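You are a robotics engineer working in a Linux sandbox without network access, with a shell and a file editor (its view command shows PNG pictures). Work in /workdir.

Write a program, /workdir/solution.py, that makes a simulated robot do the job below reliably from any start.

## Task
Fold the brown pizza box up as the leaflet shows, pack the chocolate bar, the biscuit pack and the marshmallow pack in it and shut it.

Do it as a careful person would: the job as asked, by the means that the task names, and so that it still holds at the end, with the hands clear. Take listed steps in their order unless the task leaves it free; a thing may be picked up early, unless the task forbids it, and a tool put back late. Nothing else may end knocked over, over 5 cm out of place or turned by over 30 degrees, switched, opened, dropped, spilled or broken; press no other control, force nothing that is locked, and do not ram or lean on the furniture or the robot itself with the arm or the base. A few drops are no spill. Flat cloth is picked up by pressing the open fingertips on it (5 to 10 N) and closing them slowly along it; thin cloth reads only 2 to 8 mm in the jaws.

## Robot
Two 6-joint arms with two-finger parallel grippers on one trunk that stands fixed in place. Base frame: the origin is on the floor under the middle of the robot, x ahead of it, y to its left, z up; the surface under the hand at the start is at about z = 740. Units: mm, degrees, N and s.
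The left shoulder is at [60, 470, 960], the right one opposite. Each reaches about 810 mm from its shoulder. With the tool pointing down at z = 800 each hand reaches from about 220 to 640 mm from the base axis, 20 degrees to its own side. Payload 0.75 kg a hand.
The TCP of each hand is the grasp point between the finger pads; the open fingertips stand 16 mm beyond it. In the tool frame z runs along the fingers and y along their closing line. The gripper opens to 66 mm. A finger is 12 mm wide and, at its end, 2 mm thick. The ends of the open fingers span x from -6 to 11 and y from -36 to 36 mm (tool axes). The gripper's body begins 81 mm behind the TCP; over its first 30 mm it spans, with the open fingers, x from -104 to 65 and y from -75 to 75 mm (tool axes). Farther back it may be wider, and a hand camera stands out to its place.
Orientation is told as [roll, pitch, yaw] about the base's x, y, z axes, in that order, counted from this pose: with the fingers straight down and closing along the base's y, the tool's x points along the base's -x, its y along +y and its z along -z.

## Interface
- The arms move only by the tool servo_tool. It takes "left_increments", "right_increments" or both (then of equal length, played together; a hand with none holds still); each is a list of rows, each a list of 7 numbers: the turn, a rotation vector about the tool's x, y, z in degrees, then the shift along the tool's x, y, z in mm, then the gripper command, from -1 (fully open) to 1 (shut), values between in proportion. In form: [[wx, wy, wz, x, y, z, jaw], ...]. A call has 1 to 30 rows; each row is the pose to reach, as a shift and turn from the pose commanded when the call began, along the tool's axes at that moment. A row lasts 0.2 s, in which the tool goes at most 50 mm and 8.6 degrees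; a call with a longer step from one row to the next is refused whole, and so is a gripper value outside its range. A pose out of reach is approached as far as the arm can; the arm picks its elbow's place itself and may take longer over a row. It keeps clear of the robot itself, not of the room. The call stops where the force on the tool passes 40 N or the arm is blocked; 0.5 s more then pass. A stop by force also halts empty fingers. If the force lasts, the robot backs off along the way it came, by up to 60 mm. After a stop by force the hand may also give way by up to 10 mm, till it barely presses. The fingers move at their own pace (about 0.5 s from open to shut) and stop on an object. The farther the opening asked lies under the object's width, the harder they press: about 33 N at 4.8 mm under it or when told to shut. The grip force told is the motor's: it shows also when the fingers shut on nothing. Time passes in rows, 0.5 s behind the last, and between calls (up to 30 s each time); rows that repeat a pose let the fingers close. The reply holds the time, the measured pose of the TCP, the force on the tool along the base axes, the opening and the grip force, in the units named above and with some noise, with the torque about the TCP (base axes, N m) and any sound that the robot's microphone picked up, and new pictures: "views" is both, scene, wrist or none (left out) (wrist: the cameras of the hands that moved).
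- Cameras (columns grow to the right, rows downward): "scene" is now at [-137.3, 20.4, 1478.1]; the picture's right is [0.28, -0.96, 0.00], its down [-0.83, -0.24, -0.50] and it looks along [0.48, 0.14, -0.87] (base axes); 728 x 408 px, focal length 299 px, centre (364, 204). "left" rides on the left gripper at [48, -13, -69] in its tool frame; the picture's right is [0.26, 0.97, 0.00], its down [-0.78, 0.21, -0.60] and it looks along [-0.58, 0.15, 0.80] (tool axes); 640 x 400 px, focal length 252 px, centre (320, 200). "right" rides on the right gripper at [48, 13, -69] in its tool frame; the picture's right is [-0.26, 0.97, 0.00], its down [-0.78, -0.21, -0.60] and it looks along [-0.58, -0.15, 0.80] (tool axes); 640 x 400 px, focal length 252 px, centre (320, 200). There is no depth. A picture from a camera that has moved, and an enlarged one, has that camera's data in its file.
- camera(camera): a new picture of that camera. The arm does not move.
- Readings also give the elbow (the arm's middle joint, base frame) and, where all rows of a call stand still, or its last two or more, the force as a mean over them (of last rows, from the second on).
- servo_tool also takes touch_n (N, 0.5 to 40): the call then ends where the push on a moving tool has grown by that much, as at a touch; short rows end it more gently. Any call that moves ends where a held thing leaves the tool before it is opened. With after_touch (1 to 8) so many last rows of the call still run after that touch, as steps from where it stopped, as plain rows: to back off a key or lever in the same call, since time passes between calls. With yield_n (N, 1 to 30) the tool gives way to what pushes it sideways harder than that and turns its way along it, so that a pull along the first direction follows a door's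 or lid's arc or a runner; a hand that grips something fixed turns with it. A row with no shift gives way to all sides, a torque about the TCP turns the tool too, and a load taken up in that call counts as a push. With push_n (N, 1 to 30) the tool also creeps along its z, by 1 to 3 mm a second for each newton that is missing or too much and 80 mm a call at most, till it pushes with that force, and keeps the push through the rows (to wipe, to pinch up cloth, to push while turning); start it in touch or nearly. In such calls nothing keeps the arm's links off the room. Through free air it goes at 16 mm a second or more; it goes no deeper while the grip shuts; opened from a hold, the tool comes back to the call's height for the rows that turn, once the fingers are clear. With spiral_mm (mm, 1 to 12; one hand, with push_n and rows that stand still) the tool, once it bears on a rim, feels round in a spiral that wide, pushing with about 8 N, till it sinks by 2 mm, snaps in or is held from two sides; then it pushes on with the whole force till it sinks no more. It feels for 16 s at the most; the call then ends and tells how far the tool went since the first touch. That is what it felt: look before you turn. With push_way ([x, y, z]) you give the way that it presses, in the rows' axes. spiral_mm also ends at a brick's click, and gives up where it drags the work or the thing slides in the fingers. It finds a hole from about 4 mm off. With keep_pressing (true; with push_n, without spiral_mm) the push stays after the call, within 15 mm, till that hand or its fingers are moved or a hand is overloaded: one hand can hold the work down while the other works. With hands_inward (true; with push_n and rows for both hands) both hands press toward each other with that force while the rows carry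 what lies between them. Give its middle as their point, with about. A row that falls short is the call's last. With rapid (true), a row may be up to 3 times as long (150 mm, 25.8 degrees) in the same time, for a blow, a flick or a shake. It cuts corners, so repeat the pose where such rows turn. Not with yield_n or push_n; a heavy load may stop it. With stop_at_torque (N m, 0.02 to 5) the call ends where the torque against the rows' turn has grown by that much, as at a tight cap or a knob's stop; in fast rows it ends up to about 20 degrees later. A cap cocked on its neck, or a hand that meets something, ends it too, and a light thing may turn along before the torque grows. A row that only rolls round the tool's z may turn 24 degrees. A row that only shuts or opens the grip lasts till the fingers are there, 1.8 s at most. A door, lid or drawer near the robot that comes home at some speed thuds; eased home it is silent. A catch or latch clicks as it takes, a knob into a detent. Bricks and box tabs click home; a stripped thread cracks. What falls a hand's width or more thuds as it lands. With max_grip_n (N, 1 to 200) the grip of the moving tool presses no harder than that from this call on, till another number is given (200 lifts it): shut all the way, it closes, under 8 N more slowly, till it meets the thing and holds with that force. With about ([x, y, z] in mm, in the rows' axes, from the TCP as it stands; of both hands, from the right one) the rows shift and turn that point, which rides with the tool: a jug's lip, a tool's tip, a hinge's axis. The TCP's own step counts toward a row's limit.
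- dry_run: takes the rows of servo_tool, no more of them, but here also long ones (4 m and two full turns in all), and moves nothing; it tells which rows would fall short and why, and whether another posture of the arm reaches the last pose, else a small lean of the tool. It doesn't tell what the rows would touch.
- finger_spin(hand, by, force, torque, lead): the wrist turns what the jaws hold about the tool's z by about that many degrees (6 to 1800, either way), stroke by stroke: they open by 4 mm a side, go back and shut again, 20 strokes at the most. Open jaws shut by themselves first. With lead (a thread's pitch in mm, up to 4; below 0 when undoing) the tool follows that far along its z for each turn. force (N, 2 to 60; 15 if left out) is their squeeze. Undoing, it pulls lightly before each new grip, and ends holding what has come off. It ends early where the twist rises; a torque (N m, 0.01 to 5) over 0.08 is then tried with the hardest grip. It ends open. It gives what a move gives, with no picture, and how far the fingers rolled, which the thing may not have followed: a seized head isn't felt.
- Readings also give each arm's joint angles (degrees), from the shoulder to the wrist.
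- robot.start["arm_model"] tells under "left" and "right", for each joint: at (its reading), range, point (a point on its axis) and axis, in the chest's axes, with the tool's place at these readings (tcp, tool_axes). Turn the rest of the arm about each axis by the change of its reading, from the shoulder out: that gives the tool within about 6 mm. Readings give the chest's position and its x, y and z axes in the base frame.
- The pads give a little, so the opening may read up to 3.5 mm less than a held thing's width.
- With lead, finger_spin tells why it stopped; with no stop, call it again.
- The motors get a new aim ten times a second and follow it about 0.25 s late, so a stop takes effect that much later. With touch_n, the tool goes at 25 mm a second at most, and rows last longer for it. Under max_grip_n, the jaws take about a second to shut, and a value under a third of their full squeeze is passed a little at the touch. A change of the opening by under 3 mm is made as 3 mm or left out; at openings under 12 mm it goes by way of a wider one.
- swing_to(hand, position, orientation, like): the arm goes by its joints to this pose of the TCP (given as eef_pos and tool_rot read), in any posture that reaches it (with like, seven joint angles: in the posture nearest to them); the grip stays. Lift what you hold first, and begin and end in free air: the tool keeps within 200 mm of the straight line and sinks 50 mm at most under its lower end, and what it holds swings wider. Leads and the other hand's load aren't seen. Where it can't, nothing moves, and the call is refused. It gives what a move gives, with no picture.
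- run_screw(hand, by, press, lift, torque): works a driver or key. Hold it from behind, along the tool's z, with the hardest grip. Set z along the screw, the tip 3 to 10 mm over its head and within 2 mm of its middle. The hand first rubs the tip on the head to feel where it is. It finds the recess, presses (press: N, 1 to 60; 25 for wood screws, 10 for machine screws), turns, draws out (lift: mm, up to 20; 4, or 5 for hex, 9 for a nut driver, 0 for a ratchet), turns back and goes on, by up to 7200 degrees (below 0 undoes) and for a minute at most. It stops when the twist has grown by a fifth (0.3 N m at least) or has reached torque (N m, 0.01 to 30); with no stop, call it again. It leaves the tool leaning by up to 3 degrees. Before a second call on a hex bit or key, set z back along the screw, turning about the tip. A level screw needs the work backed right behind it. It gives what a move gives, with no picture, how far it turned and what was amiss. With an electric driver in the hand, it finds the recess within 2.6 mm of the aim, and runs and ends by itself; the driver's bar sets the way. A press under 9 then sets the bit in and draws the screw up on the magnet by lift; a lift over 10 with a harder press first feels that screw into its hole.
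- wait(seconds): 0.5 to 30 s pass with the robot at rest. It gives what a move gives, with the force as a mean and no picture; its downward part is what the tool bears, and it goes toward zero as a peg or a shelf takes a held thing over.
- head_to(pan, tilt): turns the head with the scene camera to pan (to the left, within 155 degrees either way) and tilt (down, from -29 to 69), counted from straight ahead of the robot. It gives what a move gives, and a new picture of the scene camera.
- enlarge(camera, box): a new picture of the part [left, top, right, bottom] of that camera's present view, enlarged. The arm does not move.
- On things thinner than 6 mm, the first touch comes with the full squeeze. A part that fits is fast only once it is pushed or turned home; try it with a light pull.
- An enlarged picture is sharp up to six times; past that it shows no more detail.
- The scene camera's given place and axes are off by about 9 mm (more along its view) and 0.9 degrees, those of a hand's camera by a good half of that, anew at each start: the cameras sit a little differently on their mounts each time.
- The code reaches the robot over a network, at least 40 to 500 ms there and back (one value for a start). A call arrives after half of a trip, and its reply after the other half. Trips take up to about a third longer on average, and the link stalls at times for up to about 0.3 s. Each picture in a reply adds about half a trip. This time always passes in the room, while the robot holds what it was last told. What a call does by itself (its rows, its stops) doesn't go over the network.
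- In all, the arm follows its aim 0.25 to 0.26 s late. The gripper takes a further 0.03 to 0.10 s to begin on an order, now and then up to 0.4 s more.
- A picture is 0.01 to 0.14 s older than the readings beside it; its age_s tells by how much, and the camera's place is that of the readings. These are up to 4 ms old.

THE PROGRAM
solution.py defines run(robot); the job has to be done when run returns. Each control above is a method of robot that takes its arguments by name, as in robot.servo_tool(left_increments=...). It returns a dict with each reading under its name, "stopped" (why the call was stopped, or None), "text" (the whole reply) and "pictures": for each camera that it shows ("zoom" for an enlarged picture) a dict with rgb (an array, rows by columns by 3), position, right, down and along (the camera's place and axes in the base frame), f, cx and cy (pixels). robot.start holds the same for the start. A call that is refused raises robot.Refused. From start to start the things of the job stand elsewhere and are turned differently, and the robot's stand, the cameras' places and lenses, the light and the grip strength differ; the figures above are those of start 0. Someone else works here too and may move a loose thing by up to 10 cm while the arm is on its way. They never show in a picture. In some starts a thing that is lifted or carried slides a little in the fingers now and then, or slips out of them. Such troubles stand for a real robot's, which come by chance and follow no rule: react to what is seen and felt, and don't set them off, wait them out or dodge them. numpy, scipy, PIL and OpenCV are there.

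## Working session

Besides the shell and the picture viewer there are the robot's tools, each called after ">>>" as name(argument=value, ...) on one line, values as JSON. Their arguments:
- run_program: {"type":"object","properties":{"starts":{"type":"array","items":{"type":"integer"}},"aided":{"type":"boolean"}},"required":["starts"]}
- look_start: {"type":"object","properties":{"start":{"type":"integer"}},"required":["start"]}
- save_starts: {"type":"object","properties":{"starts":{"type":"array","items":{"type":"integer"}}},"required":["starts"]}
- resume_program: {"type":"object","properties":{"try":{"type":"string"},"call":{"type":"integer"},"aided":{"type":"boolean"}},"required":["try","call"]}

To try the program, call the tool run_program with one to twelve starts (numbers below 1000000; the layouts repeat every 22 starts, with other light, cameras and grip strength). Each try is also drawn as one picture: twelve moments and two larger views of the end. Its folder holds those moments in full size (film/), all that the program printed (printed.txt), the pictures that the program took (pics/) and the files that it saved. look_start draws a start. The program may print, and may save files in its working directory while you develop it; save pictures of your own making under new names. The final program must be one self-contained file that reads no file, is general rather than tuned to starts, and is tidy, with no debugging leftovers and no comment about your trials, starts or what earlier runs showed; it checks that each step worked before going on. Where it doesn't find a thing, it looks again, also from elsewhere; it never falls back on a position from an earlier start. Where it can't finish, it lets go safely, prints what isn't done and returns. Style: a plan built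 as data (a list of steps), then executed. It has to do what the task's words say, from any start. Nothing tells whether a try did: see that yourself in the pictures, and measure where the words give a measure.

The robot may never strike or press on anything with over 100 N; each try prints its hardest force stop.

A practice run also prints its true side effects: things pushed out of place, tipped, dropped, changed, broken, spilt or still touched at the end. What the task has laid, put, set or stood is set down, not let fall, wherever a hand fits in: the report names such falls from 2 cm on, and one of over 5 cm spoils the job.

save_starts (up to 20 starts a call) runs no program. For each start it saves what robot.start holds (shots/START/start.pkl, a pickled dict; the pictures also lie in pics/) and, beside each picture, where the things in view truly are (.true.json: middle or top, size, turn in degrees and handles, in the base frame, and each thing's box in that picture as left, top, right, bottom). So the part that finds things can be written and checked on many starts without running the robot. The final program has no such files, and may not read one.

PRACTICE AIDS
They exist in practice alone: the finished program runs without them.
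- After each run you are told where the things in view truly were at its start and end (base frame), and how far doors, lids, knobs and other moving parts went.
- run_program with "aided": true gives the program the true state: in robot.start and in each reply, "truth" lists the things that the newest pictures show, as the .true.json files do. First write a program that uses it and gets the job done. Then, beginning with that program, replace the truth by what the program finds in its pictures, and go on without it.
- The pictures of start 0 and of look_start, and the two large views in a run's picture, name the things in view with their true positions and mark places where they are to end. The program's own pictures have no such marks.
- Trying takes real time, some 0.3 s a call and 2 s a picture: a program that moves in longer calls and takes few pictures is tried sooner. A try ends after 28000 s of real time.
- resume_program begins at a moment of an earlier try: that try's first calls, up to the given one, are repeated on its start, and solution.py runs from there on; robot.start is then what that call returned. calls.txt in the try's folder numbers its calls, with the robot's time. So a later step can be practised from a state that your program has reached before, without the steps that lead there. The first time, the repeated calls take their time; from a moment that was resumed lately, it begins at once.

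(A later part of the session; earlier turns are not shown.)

```bash
cd /workdir && ls && wc -l src/*.py && cat src/a_head.py src/b_arm.py
```

```text
L
S
__pycache__
build.py
dev
mk.sh
pics
runs
shots
solution.py
src
start0
tmp
   49 src/a_head.py
   64 src/b_arm.py
  104 src/c_card.py
  316 src/d_eye.py
  137 src/e_move.py
  869 src/f_job.py
   53 src/g_plan.py
 1592 total
"""Folds a pizza box from its flat blank, packs three packs in it and shuts it.

Lengths are in mm, angles in degrees, forces in N. The box frame has its origin on the table under the
middle of the box's floor, Y toward the lid, X toward the box's right side and Z up.
"""
import re
from itertools import product

import cv2
import numpy as np
from scipy.spatial.transform import Rotation

TABLE = 740.
HANDS = ('left', 'right')
X, Y, Z = np.eye(3)


class Failed(Exception):
    """A step could not be done."""


class Stopped(Failed):
    """A move ended early."""


def unit(v):
    return np.asarray(v, float) / np.linalg.norm(v)


def turn(vector):
    """The rotation matrix of a rotation vector."""
    return cv2.Rodrigues(np.radians(np.asarray(vector, float)))[0]


def turn_of(R):
    return np.degrees(Rotation.from_matrix(R).as_rotvec())


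def frame(z, y):
    """Tool axes with the fingers along z, closing as nearly along y as that allows."""
    z = unit(z)
    y = unit(y - z * (y @ z))
    return np.c_[np.cross(y, z), y, z]


def wrap(angle):
    return (angle + 180) % 360 - 180


# ---------------------------------------------------------------------------------------------- arms

SHOULDER = {'left': np.array([60., 470, 960]), 'right': np.array([60., -470, 960])}
PLATE = 170., 880.                                      # front edge and top of the plate that bears the arms
UPPER_ARM, FOREARM, HAND = 305.9, 300., 199.8
DOWN = np.diag([-1., 1, -1])
FLANGE = np.array([[0., 0, 1], [0, 1, 0], [-1, 0, 0]])
STIFFNESS = np.array([3.2, 7., 4.6, 1.1, 1.9, .6])      # N m per degree
PLAY = np.array([.13, .71, .37, .12, .16, .15])         # how far friction keeps each joint behind its aim
TIP_X, TIP_Z = 3.7, 16.5                                # middle of a fingertip's edge in the tool frame


def joints_of(hand, p, R):
    """Joint angles of the elbow-up posture."""
    W = p - HAND * R[:, 2] - SHOULDER[hand]
    D = min(np.linalg.norm(W), UPPER_ARM + FOREARM - 1)
    rise = np.arctan2(W[2], np.hypot(*W[:2])) + np.arccos((UPPER_ARM ** 2 + D * D - FOREARM ** 2) / (2 * UPPER_ARM * D))
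    bend = np.arccos((D * D - UPPER_ARM ** 2 - FOREARM ** 2) / (2 * UPPER_ARM * FOREARM))
    q = np.degrees([np.arctan2(W[1], W[0]), -rise, bend])
    Q = (turn(Z * q[0]) @ turn(Y * (q[1] + q[2]))).T @ R @ FLANGE.T
    wrist = [np.arctan2(Q[1, 0], -Q[2, 0]), np.arccos(np.clip(Q[0, 0], -1, 1)), np.arctan2(Q[0, 1], Q[0, 2])]
    return np.r_[q, np.degrees(wrist)]


def chain(hand, q):
    """The tool's place and axes, and a point and the axis of each joint."""
    p, R, points, axes = SHOULDER[hand], np.eye(3), [], []
    for angle, axis, length in zip(q, (Z, Y, Y, X, Y, X), (0, UPPER_ARM, FOREARM, 0, 0, HAND)):
        R = R @ turn(axis * angle)
        points.append(p)
        axes.append(R @ axis)
        p = p + length * R[:, 0]
    return p, R @ FLANGE, np.array(points), np.array(axes)


def block(low, high):
    return np.array([[x, y, z] for x in (low[0], high[0]) for y in (low[1], high[1]) for z in (low[2], high[2])], float)


def gripper_blocks(lens):
    return [block((-32, -75, -115), (28, 75, -81)), block((-32, -30, -230), (32, 30, -115)),
            block((-108, -24, -150), (-30, 24, -98)), block((30, lens - 12, -100), (66, lens + 12, -62))]


BLOCKS = {'left': gripper_blocks(-13), 'right': gripper_blocks(13)}
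GRIPPER = {hand: np.vstack(BLOCKS[hand]) for hand in HANDS}
SKIN = {hand: np.vstack([(part[:, None] + part).reshape(-1, 3) / 2 for part in BLOCKS[hand]]) for hand in HANDS}


def arm_hulls(hand, q, width):
    """The arm as convex pieces, each given by its corners (base frame)."""
    p, R, points, _ = chain(hand, q)
    parts = [np.vstack([block((-2, s * width / 2, 17), (9.5, s * (width / 2 + 1), 17)),
                        block((-26, s * width / 2, -81), (35, s * (width / 2 + 28), -45))]) for s in (-1, 1)]
    link = block((-38,) * 3, (38,) * 3)
    return ([part @ R.T + p for part in parts + BLOCKS[hand]]
            + [np.vstack([link + points[k], link + points[k + 1]]) for k in (1, 2)])


def read_pose(reply, hand):
    return (np.array(reply[hand + '_eef_pos'], float),
            Rotation.from_euler('xyz', reply[hand + '_tool_rot'], degrees=True).as_matrix() @ DOWN)
```

```bash
cd /workdir && cat src/e_move.py src/g_plan.py
```

```text
# --------------------------------------------------------------------------------------------- moving

OPEN = 66.


def limited(last, pose):
    """The pose, or as much of the way to it as one row can go."""
    step, twist = pose[0] - last[0], turn_of(pose[1] @ last[1].T)
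    share = 1 / max(1, np.linalg.norm(step) / 49, np.linalg.norm(twist) / 8.4)
    return last[0] + share * step, turn(share * twist) @ last[1]


class Goal:
    """Where a hand is to be: its true pose, its opening and the force it is to exert (base frame).

    What is left out stays as it was. A goal marked free is reached by the joints instead of on a line.
    """

    def __init__(self, p=None, R=None, width=None, push=None, free=False):
        self.p, self.R, self.width, self.push, self.free = p, R, width, push, free

    def after(self, last):
        return Goal(*[getattr(last, k) if getattr(self, k) is None else getattr(self, k)
                      for k in ('p', 'R', 'width', 'push')], self.free)


class Arms:
    """Moves the hands to true poses, allowing for joint offsets, joint friction and softness."""

    def __init__(self, robot, eye):
        self.robot, self.eye, self.reply = robot, eye, robot.start
        self.goal, self.sent, self.q, self.way = {}, {}, {}, {}
        for hand in HANDS:
            self.take_over(hand, min(OPEN, self.width(hand)))

    def call(self, name, **arguments):
        reply = getattr(self.robot, name)(**arguments)
        DEV.called(reply)  # DEV
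        if 'left_eef_pos' in reply:
            self.reply = reply
        return reply

    def width(self, hand):
        return self.reply[hand + '_grip_width']

    def grip(self, hand):
        return self.reply[hand + '_grasp_force']

    def force(self, hand):
        return np.array(self.reply[hand + '_contact_force'], float)

    def torque(self, hand):
        return np.array(self.reply[hand + '_wrist_torque'], float)

    def pose(self, hand):
        """Where the hand truly is."""
        return chain(hand, joints_of(hand, *read_pose(self.reply, hand)) + self.eye.offsets(hand))[:2]

    def take_over(self, hand, width):
        """Starts afresh from where the hand is read to be."""
        self.sent[hand] = read_pose(self.reply, hand)
        self.q[hand], self.way[hand] = joints_of(hand, *self.sent[hand]), np.zeros(6)
        self.goal[hand] = Goal(*self.pose(hand), width, np.zeros(3))

    def trim(self, hand):
        """In free air: takes what the hand lies off its goal into the next move."""
        if DEV.fake: return  # DEV
        (p, R), (p_goal, R_goal) = read_pose(self.reply, hand), chain(hand, self.q[hand])[:2]
        self.sent[hand] = (self.sent[hand][0] + .8 * (p - p_goal), turn(.8 * turn_of(R @ R_goal.T)) @ self.sent[hand][1])

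    def rows(self, hand, goals, speed, spin):
        rows, last = [], self.goal[hand]
        for goal in goals:
            goal = goal.after(last)
            if goal.free:
                qa, qb = joints_of(hand, last.p, last.R), joints_of(hand, goal.p, goal.R)

                def between(u):
                    return chain(hand, qa + u * (qb - qa))[:2]
            else:
                def between(u):
                    return last.p + u * (goal.p - last.p), turn(u * turn_of(goal.R @ last.R.T)) @ last.R
            poses = [between(u) for u in np.linspace(0, 1, 9)]
            count = 8 * max(max(np.linalg.norm(b[0] - a[0]) / speed, np.linalg.norm(turn_of(b[1] @ a[1].T)) / spin)
                            for a, b in zip(poses, poses[1:]))
            count = max(1, int(np.ceil(max(count, np.linalg.norm(goal.push - last.push) / 7) - 1e-3)))
            rows += [Goal(*between(u), goal.width, last.push + u * (goal.push - last.push))
                     for u in np.arange(1, count + 1) / count]
            last = goal
        return rows

    def command(self, hand, goal):
        """The pose to ask for, so that the hand comes to its goal."""
        q = joints_of(hand, goal.p, goal.R) - self.eye.offsets(hand)
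        self.way[hand] = np.clip(self.way[hand] * (not goal.push.any()) + wrap(q - self.q[hand]) / .1, -1, 1)
        self.q[hand] = q
        if DEV.fake: return goal.p, goal.R  # DEV
        p, _, points, axes = chain(hand, q)
        lead = PLAY * self.way[hand] + np.cross(axes, p - points) @ goal.push / 1000 / STIFFNESS
        lead[1] -= .23 + .0031 * (np.linalg.norm((p - SHOULDER[hand])[:2]) - 450)
        lead[4] -= .12
        return chain(hand, q + lead)[:2]

    def move(self, paths, speed=28., spin=6.5, views=None, carrying=False, **options):
        """Takes each hand named through its goals; a hand that presses on something keeps pressing."""
        paths = {hand: self.rows(hand, goals, speed, spin) for hand, goals in paths.items()}
        paths.update({hand: [goal] for hand, goal in self.goal.items() if hand not in paths and goal.push.any()})
        count = max(map(len, paths.values()))
        for first in range(0, count, 30):
            arguments = dict(options, views=views) if views and first + 30 >= count else dict(options)
            for hand, rows in paths.items():
                (p0, R0), increments = self.sent[hand], []
                for k in range(first, min(count, first + 30)):
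                    self.goal[hand] = goal = rows[min(k, len(rows) - 1)]
                    self.sent[hand] = p, R = limited(self.sent[hand], self.command(hand, goal))
                    increments.append(np.r_[turn_of(R0.T @ R), R0.T @ (p - p0), 1 - 2 * goal.width / OPEN].tolist())
                arguments[hand + '_increments'] = increments
            reply = self.call('servo_tool', **arguments)
            trouble = reply['stopped'] or ''.join(re.findall('.*out of reach.*', reply['text']))
            if trouble:
                row = re.search(r'row (\d+)', trouble)
                done = first + (int(row[1]) if row else 0)
                rest = {hand: rows[min(done, len(rows) - 1):] for hand, rows in paths.items()}
                for hand in paths:
                    self.take_over(hand, rest[hand][0].width)
                if carrying or not row or 'held thing' not in trouble:
                    raise Stopped(f'a move ended early: {trouble}')
                return self.move(rest, speed, spin, views, **options)
        return reply

    def attempt(self, paths, **options):
        """A move that may well be stopped; tells whether it ran to its end."""
        try:
            return bool(self.move(paths, **options))
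        except Stopped:
            return False



# ------------------------------------------------------------------------------------------- the plan

CLOSE, NEAR = (10, 14, 3.5), (14, 20, 20)               # how near its station the box has to be: x, y, yaw
TRIES = 4
TRIES = 3  # DEV
# Each step: what it does, how near its station the box is brought first (None: left where it is), action, arguments.
PLAN = [
    ('find the blank', None, Job.survey, ()),
    ('find where the hands truly are', None, Job.calibrate, ()),
    ('stand the right side up', CLOSE, Job.stand_side, ('right',)),
    ('stand the left side up', CLOSE, Job.stand_side, ('left',)),
    ('fold the right front ear in', CLOSE, Job.fold_ear, ('right', -1)),
    ('fold the left front ear in', CLOSE, Job.fold_ear, ('left', -1)),
    ('fold the right back ear in', CLOSE, Job.fold_ear, ('right', 1)),
    ('fold the left back ear in', CLOSE, Job.fold_ear, ('left', 1)),
    ('raise the front wall', CLOSE, Job.raise_front, ()),
    ('roll the inner wall over and lock its tabs', None, Job.roll_inner, ()),
    ('crease the back wall and fold the flap', CLOSE, Job.raise_back, ()),
    ('fold the left wing', CLOSE, Job.stand_wing, ('left',)),
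    ('fold the right wing', CLOSE, Job.stand_wing, ('right',)),
    ('raise the back wall', CLOSE, Job.lift_lid, ()),
    ('pack the chocolate bar', NEAR, Job.pack, ('chocolate bar', -42, -42)),
    ('pack the biscuit pack', None, Job.pack, ('biscuit pack', 20, -15)),
    ('pack the marshmallow pack', None, Job.pack, ('marshmallow pack', 50, 46)),
    ('shut the lid and tuck its flap in', None, Job.shut, ())]


def perform(robot, job, words, slack, action, arguments):
    """Does a step; after a failure the hands withdraw, the box is looked at anew and the step begins again."""
    for attempt in range(TRIES):
        try:
            if attempt and job.overview:
                job.recheck(*job.eye.limp)
            if slack:
                job.drag(np.array(slack) / (1.4 if attempt else 1))
            action(job, *arguments)
            return True
        except (Failed, robot.Refused) as trouble:
            print(f'{words}: {trouble}')
            DEV.trouble(job)  # DEV
            job.withdraw()
    return False


def run(robot):
    job = Job(robot)
    for k, step in enumerate(PLAN):
        if not perform(robot, job, *step):
            print('Not done:', '; '.join(words for words, *_ in PLAN[k:]))
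            return
    print('The box is folded, packed and shut.')
```

```bash
cd /workdir && sed -n 1,450p src/f_job.py
```

```text
# ---------------------------------------------------------------------------------------- the handwork

HOME = {'left': np.array([300., 380, 1000]), 'right': np.array([300., -400, 1050])}
OTHER = {'left': 'right', 'right': 'left'}
REST = np.zeros(3)
MOST_ROLL = 40.                                         # how far a pinching tool rolls from upright
STATION = np.array([418., -44, 182])                    # where both arms reach all of the box: x, y, yaw
HEAD = (0, 55), (18, 52), (-15, 60)                     # pan and tilt from which the head looks, in turn
GRASP = 11.                                             # how deep a panel is pinched
PRIED = 18.                                             # the angle at which a panel stays after it has been pried up


def strain(hand, p, R):
    """How awkward a pose is for an arm: under 1 where it is well within reach."""
    q = joints_of(hand, p, R)
    reach = np.linalg.norm(p - HAND * R[:, 2] - SHOULDER[hand])
    body = GRIPPER[hand] @ R.T + p
    plate = np.minimum(PLATE[0] - body[:, 0], PLATE[1] - body[:, 2]).max()
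    return max((reach - 520) / 65, (q[1] + 40) / 27, (abs(q[3]) - 90) / 60, (abs(q[5]) - 110) / 45, (abs(q[4] - 70) - 25) / 28,
               1.5 + plate / 20, 1.5 + (TABLE - body[:, 2].min()) / 20)


def apart(points, hand, goal):
    """How far some points keep from the body of a gripper."""
    points = (points - goal.p) @ goal.R
    return min(np.maximum(part[0] - points, points - part[-1]).max(1).min() for part in BLOCKS[hand])


def body(hand, goal):
    return SKIN[hand] @ goal.R.T + goal.p


def low_corner(R):
    """The place on a fingertip's edge that comes down first, along the tool's x."""
    return 2.5 - 8.5 * np.clip(8 * R[2, 0], -1, 1)


def standoff(R, finger, normal, depth):
    """How far the low corner of a pad is from an upright panel that this finger touches, reaching so deep."""
    corners = np.array([[x + flare * h - low_corner(R), finger * thick * (2 + .4 * h), -h]
                        for x, flare in ((-6, -.3), (11, .3)) for thick in (0, 1) for h in (0, -depth / R[2, 2])])
    return -(corners @ R.T @ normal).min()


class Crease:
    """A level crease in the box frame: a point of it, the way its flat panel lies, and the panel's length."""

    def __init__(self, name, point, out, length):
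        self.name, self.point, self.out, self.length = name, np.array([*point, CARD / 2]), out, length
        self.axis = np.cross(out, Z)

    def turned(self, angle):
        return turn(self.axis * angle)

    def spot(self, angle, radius, outside=0.):
        """A point that turns with the panel, that far from the crease and that far off its middle plane."""
        return self.point + self.turned(angle) @ (radius * self.out - outside * Z)


class Job:
    def __init__(self, robot):
        self.eye = Eye()
        self.arms = Arms(robot, self.eye)
        self.overview = self.view = None
        self.tuck = 101                                 # how far the flap was last folded to get it in

    # ----- poses in the box frame

    def at(self, point, R, finger=0., width=None, push=None, free=False):
        """The goal that puts a fingertip at a point; finger is its place along the closing line."""
        origin, B = self.eye.box()
        return Goal(origin + B @ (point - R @ [low_corner(R), finger, TIP_Z]), B @ R, width,
                    None if push is None else B @ push, free)

    def home(self, hand):
        toward = unit((HOME[hand] - SHOULDER[hand]) * [1, 1, 0])
        return Goal(HOME[hand], frame(-Z, np.cross(Z, toward)), None, REST, free=True)

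    def lifted(self, hand, height):
        goal = self.arms.goal[hand]
        return Goal(goal.p + Z * max(0, TABLE + height - goal.p[2]), push=REST)

    def relaxed(self, hand, opening):
        """The goal at which a hand stops pressing and opens by so much, without moving."""
        return Goal(*self.arms.pose(hand), min(OPEN, self.arms.width(hand) + opening), REST)

    # ----- looking

    def take_in(self, camera, picture, search=None, **options):
        """Fits the estimate to a picture; gives the share of the box's outline that matches."""
        if DEV.fake: return 1  # DEV
        DEV.keep(self, camera, picture, dict(options, search=search))  # DEV
        self.view = View(camera, picture, self.arms.reply)
        if search:
            self.eye.search(self.view, *search)
        share = self.eye.update(self.view, **options)
        DEV.draw(self)  # DEV
        return share

    def turn_head(self, pan, tilt):
        reply = self.arms.call('head_to', pan=pan, tilt=tilt)
        self.overview = View('scene', reply['pictures']['scene'], reply)

    def zoom(self, points):
        """An enlarged picture from the head of the part of the room around these points."""
        view = self.overview
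        uv = view.project(self.eye.camera(view), points)
        half = min(.49, ((np.ptp(uv, axis=0) / 2 + 10) / view.size).max()) * view.size
        middle = np.clip((uv.min(0) + uv.max(0)) / 2, half, view.size - half)
        return self.arms.call('enlarge', camera='scene', box=[int(v) for v in np.r_[middle - half, middle + half]])['pictures']['zoom']

    def look_from_head(self, names, shift):
        picture = self.zoom(np.vstack(self.eye.box_hulls()))
        return self.take_in('scene', picture, names and (names, shift), reaches=(24, 14, 8, 4, 3))

    def seek_box(self, turns, names, before, share=0.):
        """Seeks the box all over the table, if need be with the head turned otherwise, for a better fit than it has."""
        best = share, self.eye.state()
        for pan, tilt in HEAD:
            self.eye.restore(before)
            self.turn_head(pan, tilt)
            self.eye.find_box(self.overview, turns)
            share = self.look_from_head([*self.eye.limp, *names], 12)
            DEV.state(self, 'sought')  # DEV
            if share > best[0]:
                best = share, self.eye.state()
            if best[0] > .45:
                return self.eye.restore(best[1])
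        self.eye.restore(before)
        raise Failed('the box is not to be seen')

    def recheck(self, *names):
        """Follows the box, and the creases named, in a picture from the head; gives how far it has moved."""
        before, pose = self.eye.state(), self.eye.x[Eye.BOX]
        self.eye.loosen(6, 1.5)
        share = self.look_from_head(names, 24)
        if share < .6:
            self.seek_box(np.arange(-45, 46, 3), names, before, share)
        return np.linalg.norm((self.eye.x[Eye.BOX] - pose) * [1, 1, 3])

    def glance(self, hand):
        """Follows the box in a picture from the head, and in the one that the last move brought from this hand."""
        picture = self.arms.reply['pictures'][hand]
        if self.recheck() > 25:
            raise Failed('the box has moved')
        before = self.eye.state()
        if self.take_in(hand, picture, reaches=(8, 4, 3)) < .45:
            DEV.log('poor hand fit', round(self.eye.share, 2))  # DEV
            self.eye.restore(before)

    def gauge(self, name, low=40, high=130):
        """The angle of a standing panel, by its cut edge in the last picture; where that does not show, the estimate."""
        if DEV.fake: return self.eye.angle(name)  # DEV
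        angle = self.eye.flutes(self.view, name, np.arange(low, high, 1.))
        DEV.log('gauge', name, angle and round(angle, 1), round(self.eye.ripple.max(), 2), round(self.eye.angle(name), 1), DEV.true(name))  # DEV
        if angle is not None:
            self.eye.expect(name, angle, 3)
        return self.eye.angle(name)

    # ----- getting ready

    def survey(self):
        """Finds the flat blank."""
        self.arms.move({hand: [self.lifted(hand, 260), self.home(hand), Goal(width=OPEN)] for hand in HANDS})
        if DEV.fake: return self.turn_head(0, 55), self.eye.forget(Eye.BOX, DEV.fake, [1, 1, 1])  # DEV
        self.eye.x[Eye.BOX] = STATION
        self.seek_box(np.arange(-180, 180, 3), [], self.eye.state())

    def calibrate(self):
        """Each hand looks at the flat blank in several postures, which tells where it truly is."""
        (origin, B), before, shares = self.eye.box(), self.eye.state(), {hand: [] for hand in HANDS}
        for veer, lean, roll, height in ((0, 30, 0, 130), (40, 35, -30, 110), (-40, 35, 30, 110), (0, 25, 70, 90), (0, 25, -70, 90)):
            paths = {}
            for hand, spot in (('left', -130 * Y), ('right', 190 * Y)):
                spot = np.maximum(origin + B @ spot, [STATION[0], -np.inf, 0])
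                toward = turn(Z * veer) @ unit((spot - SHOULDER[hand]) * [1, 1, 0])
                R = turn(np.cross(toward, Z) * lean) @ frame(-Z, np.cross(Z, toward)) @ turn(Z * roll)
                sight = R @ [-.3, 0, 1]
                paths[hand] = [Goal(spot + sight * height / sight[2] * [.5, .5, 1], R, OPEN, free=True), Goal()]
            pictures = self.arms.move(paths, views='wrist')['pictures']
            for hand in HANDS:
                reaches = (14, 8, 4, 3) if shares[hand] else (36, 24, 14, 8, 4, 3)
                shares[hand].append(self.take_in(hand, pictures[hand], reaches=reaches))
        self.clear(*HANDS, height=200)
        DEV.log(*[(np.int32(100 * np.array(shares[hand])), self.eye.x[Eye.ERROR[hand]]) for hand in HANDS])  # DEV
        if min(np.sort(shares[hand])[1] for hand in HANDS) < .5 or self.recheck() > 5:
            self.eye.restore(before)
            raise Failed("the hands' pictures do not agree with the head's")

    # ----- holding and pinching

    def tool(self, lean, toward, closing):
        """Tool axes (box frame): fingers leaning from straight down toward a level direction."""
        return frame(turn(np.cross(toward, Z) * lean) @ -Z, closing)

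    def cost(self, hand, goals):
        """Under 1 if all these goals are within reach and clear of everything."""
        return max(max(strain(hand, goal.p, goal.R), 1.5 - self.room(hand, goal) / 16, .5) for goal in goals)

    def room(self, hand, goal):
        """How far the body of the gripper keeps from the card and from the other gripper."""
        (origin, B), other = self.eye.box(), self.arms.goal[OTHER[hand]]
        card = place(panel_frames(self.eye.x[Eye.ANGLES]), EDGE_PANEL, EDGE_POINT) @ B.T + origin
        return min(apart(card, hand, goal), apart(body(OTHER[hand], other), hand, goal) - 15,
                   apart(body(hand, goal), OTHER[hand], other) - 15)

    def go_over(self, hand, goal, height=150, check=False, **options):
        """Brings a hand through free air to a goal and trims it there; with check, sees that the box is still in place."""
        last = self.arms.goal[hand]
        if np.linalg.norm((goal.p - last.p)[:2]) < 15 and np.linalg.norm(turn_of(goal.R @ last.R.T)) < 10:
            height = 0
        above = Goal(goal.p + Z * max(0, TABLE + height - goal.p[2]), goal.R, goal.width, REST, free=True)
        routes = [[self.lifted(hand, height), Goal(above.p + back * unit(HOME[hand] - above.p), goal.R, goal.width, REST, free=True), above]
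                  for back in (0, 80, 160)]
        route = max(routes, key=lambda route: min(8, *[self.room(hand, row) for row in self.arms.rows(hand, route, 30, 12)[1:]]))
        self.arms.move({hand: route + [goal, Goal()]}, **options)
        self.arms.trim(hand)
        if check and self.recheck() > 25:
            raise Failed('the box has moved')

    def bear_down(self, hand, goal, force, start=2):
        """Sets a hand down and makes it press with that force."""
        near = [Goal(goal.p + start * Z, goal.R, goal.width, REST)] if start else []
        self.arms.move({hand: near + [Goal(goal.p, goal.R, goal.width, -force * Z), Goal(), Goal()]}, speed=6)
        self.press(hand, force)

    def press(self, hand, force):
        for _ in range(4):
            lack = force - self.arms.force(hand)[2]
            if abs(lack) < 2.5 or DEV.fake: break  # DEV
            if abs(lack) < 2.5:
                break
            self.arms.move({hand: [Goal(push=self.arms.goal[hand].push - np.clip(1.3 * lack, -8, 9) * Z), Goal(), Goal()]})

    def hold(self, hand, point, toward, force=20., later=lambda goal: goal):
        """Presses the box on the table with both open fingertips; later tells where a goal is yet to be taken."""
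        tools = [turn(Z * veer * toward[1]) @ self.tool(lean, toward, s * np.cross(Z, toward))
                 for lean in (15, 22, 30, 38, 45) for s in (1, -1) for veer in (0, 25)]
        R = min(tools, key=lambda R: self.cost(hand, [self.at(point, R), later(self.at(point, R))])
                + (GRIPPER[hand] @ R.T @ toward).max() / 100 + (1 + R[2, 2]) + abs(R[0, 2]) / 4)
        self.go_over(hand, self.at(point + 15 * Z, R, width=OPEN), check=True)
        self.bear_down(hand, self.at(point, R), force)
        DEV.hand(self, hand, f'hold {R[:, 2] * 10}')  # DEV

    def clear(self, *hands, height=170):
        self.arms.move({hand: [self.relaxed(hand, 0), self.lifted(hand, height), self.home(hand), Goal()] for hand in hands})
        for hand in hands:
            self.arms.trim(hand)

    def withdraw(self):
        """Lets go of whatever is held or pressed, and takes both hands clear."""
        arms = self.arms
        for hand in HANDS:
            arms.take_over(hand, min(OPEN, arms.width(hand)))
            p, R = arms.pose(hand)
            if p[2] < TABLE + 220:
                arms.attempt({hand: [Goal(), self.relaxed(hand, 16), Goal(), Goal(), Goal(p - 30 * R[:, 2] + 40 * Z)]}, speed=14)
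        arms.attempt({hand: [self.lifted(hand, 200), self.home(hand), Goal(width=OPEN)] for hand in HANDS})
        for hand in HANDS:
            arms.trim(hand)

    def drag(self, slack):
        """Slides the box to the station, unless it is that near, with the fingertips pressed on its floor and its flat lid."""
        arms, spots = self.arms, {'left': (np.array([0, 5 if self.eye.angle('right front ear') > 45 else -70, CARD]), Y)}
        if self.eye.angle('back') < 15:
            spots['right'] = np.array([-25, 215, CARD]), -Y

        def way():
            off = STATION - self.eye.x[Eye.BOX]
            return np.r_[off[:2], wrap(off[2]) * (len(spots) - 1)]

        def along(goal, share=1.):
            origin, T = self.eye.box()[0], turn(Z * share * way()[2])
            p = origin + share * way() * [1, 1, 0] + T @ (goal.p - origin)
            return Goal(p, T @ goal.R, None, None if goal.push is None else goal.push * Z + 4 * (p - goal.p) / max(6, np.linalg.norm(p - goal.p)))
        for _ in range(4):
            if (abs(way()) < slack).all():
                return
            for hand, (point, toward) in spots.items():
                self.hold(hand, point, toward, 11, along)
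            for _ in range(5):
                shares = np.linspace(0, 1, 3 + int(np.linalg.norm(way() * [1, 1, 4]) / 7))[1:]
                moved = arms.attempt({hand: [along(arms.goal[hand], share) for share in shares] + [Goal()] for hand in spots})
                self.eye.forget(Eye.BOX, self.eye.x[Eye.BOX] + way() * (.8 if len(shares) > 5 else .4), [4, 4, 2])
                if DEV.fake: self.eye.x[Eye.BOX] += way()  # DEV
                self.recheck()
                DEV.log('dragged', way(), *[np.int32(arms.force(hand)) for hand in spots], *[arms.goal[hand].p - arms.pose(hand)[0] for hand in spots])  # DEV
                if not moved or (abs(way()) < (5, 6, 1.5)).all():
                    break
            self.clear(*spots)
            self.recheck()
            DEV.state(self, 'dragged')  # DEV
        raise Failed('the box could not be brought within reach')

    def outer(self, crease, base, point, roll, width, command=None, push=None):
        """The goal that puts the finger on the outer side of a crease at a point, the tool rolled about it."""
        return self.at(point, crease.turned(roll) @ base, np.sign(base[:, 1] @ crease.out) * width / 2, command, push)

    def inner(self, crease, base, point, roll, width, command=None, push=None):
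        return self.outer(crease, base, point, roll, -width, command, push)

    def seat(self, hand, crease, base, pin):
        """Sets the open fingers down astride a flat panel, the inner one pinning the card and the outer one
        just clear of the table; gives the roll at which that is so."""
        arms, roll, idle = self.arms, -3.3, self.arms.torque(hand)
        self.bear_down(hand, self.inner(crease, base, pin, roll, OPEN), 20)
        while roll < 2:
            B = self.eye.box()[1]
            closing = B.T @ arms.pose(hand)[1][:, 1]
            drop = -OPEN * closing[2] * np.sign(closing @ crease.out)
            if drop < 2.6 and (idle - arms.torque(hand)) @ B @ crease.axis > .02 * max(8, arms.force(hand)[2]):
                break
            roll += max(.5, drop - 3)
            arms.move({hand: [self.inner(crease, base, pin, roll, OPEN), Goal()]})
        self.press(hand, 21)
        return roll

    def pry(self, hand, crease, base, inset, grip):
        """Bends a flat panel up with one hand: one fingertip pins the card, the other lifts the panel's edge.

        Tells whether the edge came off the table.
        """
        arms, pin, width = self.arms, crease.point - inset * crease.out + CARD / 2 * Z, crease.length + inset

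        def goal(roll, command=None, push=None):
            return self.inner(crease, base, pin, roll, np.interp(roll, (10, 38), (width - 2, width - 5)), command, push)
        self.go_over(hand, self.inner(crease, base, pin + 25 * Z, 0, OPEN, OPEN), views='wrist')
        self.glance(hand)
        roll = self.seat(hand, crease, base, pin)
        DEV.hand(self, hand, f'seat {roll:.1f} {arms.goal[hand].push[2]:.0f}', crease.name)  # DEV
        arms.move({hand: [goal(roll, width - 18), Goal(), Goal(), Goal()]}, max_grip_n=grip)
        push, rolls = arms.goal[hand].push, roll + np.r_[-.8, -1.5, np.arange(-1.5, 7, .8)]
        lifted = arms.attempt({hand: [goal(roll) for roll in rolls]}) and arms.grip(hand) > 2
        lifted = lifted or DEV.fake  # DEV
        DEV.hand(self, hand, 'begun', crease.name)  # DEV
        if lifted:
            rolls = np.r_[np.arange(rolls[-1] + 1, 20), np.arange(20, 39, 2)]
            arms.attempt({hand: [goal(roll, push=push * np.interp(roll, (10, 32), (1, .65))) for roll in rolls] + [Goal()] * 3})
            DEV.hand(self, hand, 'rolled', crease.name)  # DEV
        roll, width = rolls[-1], min(OPEN, arms.width(hand) + 4)
        arms.move({hand: [self.relaxed(hand, 4), Goal(), self.inner(crease, base, pin + 25 * Z, roll, width),
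                          self.inner(crease, base, pin + 25 * Z, roll - 8, OPEN, OPEN), self.inner(crease, base, pin + 25 * Z, 0, OPEN), Goal()]},
                  spin=5, views='wrist')
        arms.trim(hand)
        if lifted:
            self.eye.expect(crease.name, max(PRIED, self.eye.angle(crease.name)), 6)
        return lifted

    def pinch(self, hand, crease, base, rest):
        """Closes the jaws on a panel that stands open at an angle, rising with its edge; tells whether they hold it."""
        first, path = crease.length * np.sin(np.radians(rest)) - min(5, rest / 5), []
        for angle in np.linspace(rest, 90, 12):
            overlap = np.interp(angle, (55, 88), (first, GRASP))
            width = overlap / np.tan(np.radians(angle)) + CARD / np.sin(np.radians(angle))
            tip = crease.spot(angle, crease.length, CARD / 2) - overlap * Z
            path.append(self.outer(crease, base, tip, 0, width, width - 3 if width > 9 else 0, REST))
        self.arms.move({hand: [Goal(path[0].p, path[0].R), Goal()] + path + [Goal(), Goal()]}, speed=8, max_grip_n=200)
        DEV.hand(self, hand, 'pinched', crease.name)  # DEV
        return self.holds_card(hand)

    def holds_card(self, hand, most=9):
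        return .8 < self.arms.width(hand) < most

    def take(self, hand, crease, base, inset=9.5):
        """Gets the edge of a panel between the fingers, upright; one that lies flat is first bent up."""
        rest = min(90, self.eye.angle(crease.name))
        for grip in (11, 12, 11, 13, 12):
            if rest > 25:
                self.go_over(hand, self.at(crease.spot(rest, crease.length) + 25 * Z, base, width=OPEN), views='wrist')
            elif self.pry(hand, crease, base, inset, grip) or rest > 8:
                rest = PRIED
            else:
                continue
            self.glance(hand)
            DEV.state(self, 'pried')  # DEV
            if self.pinch(hand, crease, base, rest):
                return self.eye.expect(crease.name, 50, 10)
            self.arms.move({hand: [self.relaxed(hand, 20), Goal(), self.lifted(hand, 100)]})
            rest = PRIED
            self.eye.expect(crease.name, rest, 10)
        raise Failed(f'the {crease.name} could not be lifted')

    def bend(self, hand, crease, base, start, end, **options):
        """Turns a pinched panel about its crease; far over, the tool stops rolling and the panel tilts in the jaws."""
        path = []
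        for angle in np.linspace(start, end, int(abs(end - start) / 5) + 2):
            roll = min(angle - 90, MOST_ROLL)
            tilt = np.radians(angle - 90 - roll)
            width = GRASP * np.sin(tilt) + CARD * np.cos(tilt)
            push = np.interp(angle, (90, 130, 160), (5, 9, 24) if end > start else (3, 4, 8))
            path.append(self.outer(crease, base, crease.spot(angle, crease.length - GRASP, CARD / 2), roll, width, push=-push * Z))
        self.arms.move({hand: path + [Goal(), Goal()]}, **options)
        DEV.look(self, hand)  # DEV
        DEV.hand(self, hand, f'bent {end}', crease.name)  # DEV
        if not self.holds_card(hand, 16):
            raise Failed(f'the {crease.name} has slipped from the fingers')

    def press_fold(self, hand, crease, base, fold):
        """Presses a panel that lies far over until the height of the outer fingertip shows that angle, and holds it."""
        arms, finger = self.arms, np.sign(base[:, 1] @ crease.out)
        for _ in range(6):
            (p, R), B = arms.pose(hand), self.eye.box()[1]
            tip = p + R @ [low_corner(B.T @ R), finger * arms.width(hand) / 2, TIP_Z]
            excess = tip[2] - TABLE - crease.spot(fold, crease.length - GRASP, CARD / 2)[2]
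            DEV.look(self, hand)  # DEV
            DEV.hand(self, hand, f'excess {excess:.1f}', crease.name)  # DEV
            if excess < .7 or arms.force(hand)[2] > 30:
                break
            arms.move({hand: [Goal(push=arms.goal[hand].push - min(5, 1.5 * excess + 1) * Z), Goal(), Goal()]})
        arms.move({hand: [Goal(push=.88 * arms.goal[hand].push)] + [Goal()] * 26})

    def choose_base(self, hand, crease, poses):
        """The lean of the tool along a crease that is best for some poses: (point, roll about the crease)."""
        along = np.cross(Z, crease.out)
        tools = [self.tool(lean, along, s * crease.out) for lean in range(-45, 46, 5) for s in (1, -1)]
        return min(tools, key=lambda R: .3 * (1 + R[2, 2]) + self.cost(
            hand, [self.at(point, crease.turned(roll) @ R) for point, roll in poses]))

    def stand(self, crease, anchor, fold, rest, ears=()):
        """Lifts a flat panel while the left hand holds the blank at a spot, and folds it so far that it stays upright."""
        hand = 'right'
        self.hold('left', np.array([*anchor, CARD]), Y)
        base = self.choose_base(hand, crease, [(crease.spot(roll, 25), roll) for roll in (0, 20, 29, 38)]
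                                + [(crease.spot(fold, 35), MOST_ROLL), (crease.spot(0, 25) + 130 * Z, 0)])
        DEV.log('base', base[:, 2], base[:, 0])  # DEV
        self.take(hand, crease, base)
        self.clear('left')
        self.bend(hand, crease, base, 90, 130)
        self.eye.expect(crease.name, 75, 12)
        for name in ears:                               # the flat walls bend them outward
            self.eye.expect(name, -43, 6)
        self.bend(hand, crease, base, 130, fold, max_grip_n=9)
        self.press_fold(hand, crease, base, fold)
        DEV.look(self, hand)  # DEV
        DEV.hand(self, hand, 'held', crease.name)  # DEV
        self.bend(hand, crease, base, fold, 125)
        self.bend(hand, crease, base, 125, rest, max_grip_n=200)
        self.arms.move({hand: [Goal(push=REST), Goal(width=30), Goal(width=OPEN), Goal(), self.lifted(hand, 110)]})
        self.eye.expect(crease.name, min(rest, 97), 3)
        self.clear(hand)
        self.recheck()
        if not -7 < self.gauge(crease.name) - min(rest, 97) < 12:
            raise Failed(f'the {crease.name} does not stay upright')

    def stand_side(self, side):
        sign = SIDES[side]
        self.stand(Crease(side + ' side', (91.5 * sign, 46 - 11 * sign), sign * X, 51.5), (0, -125), 162, 92,
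                   (side + ' front ear', side + ' back ear'))

    def steady(self, hand, crease, toward, angle, depth=24., force=10.):
```

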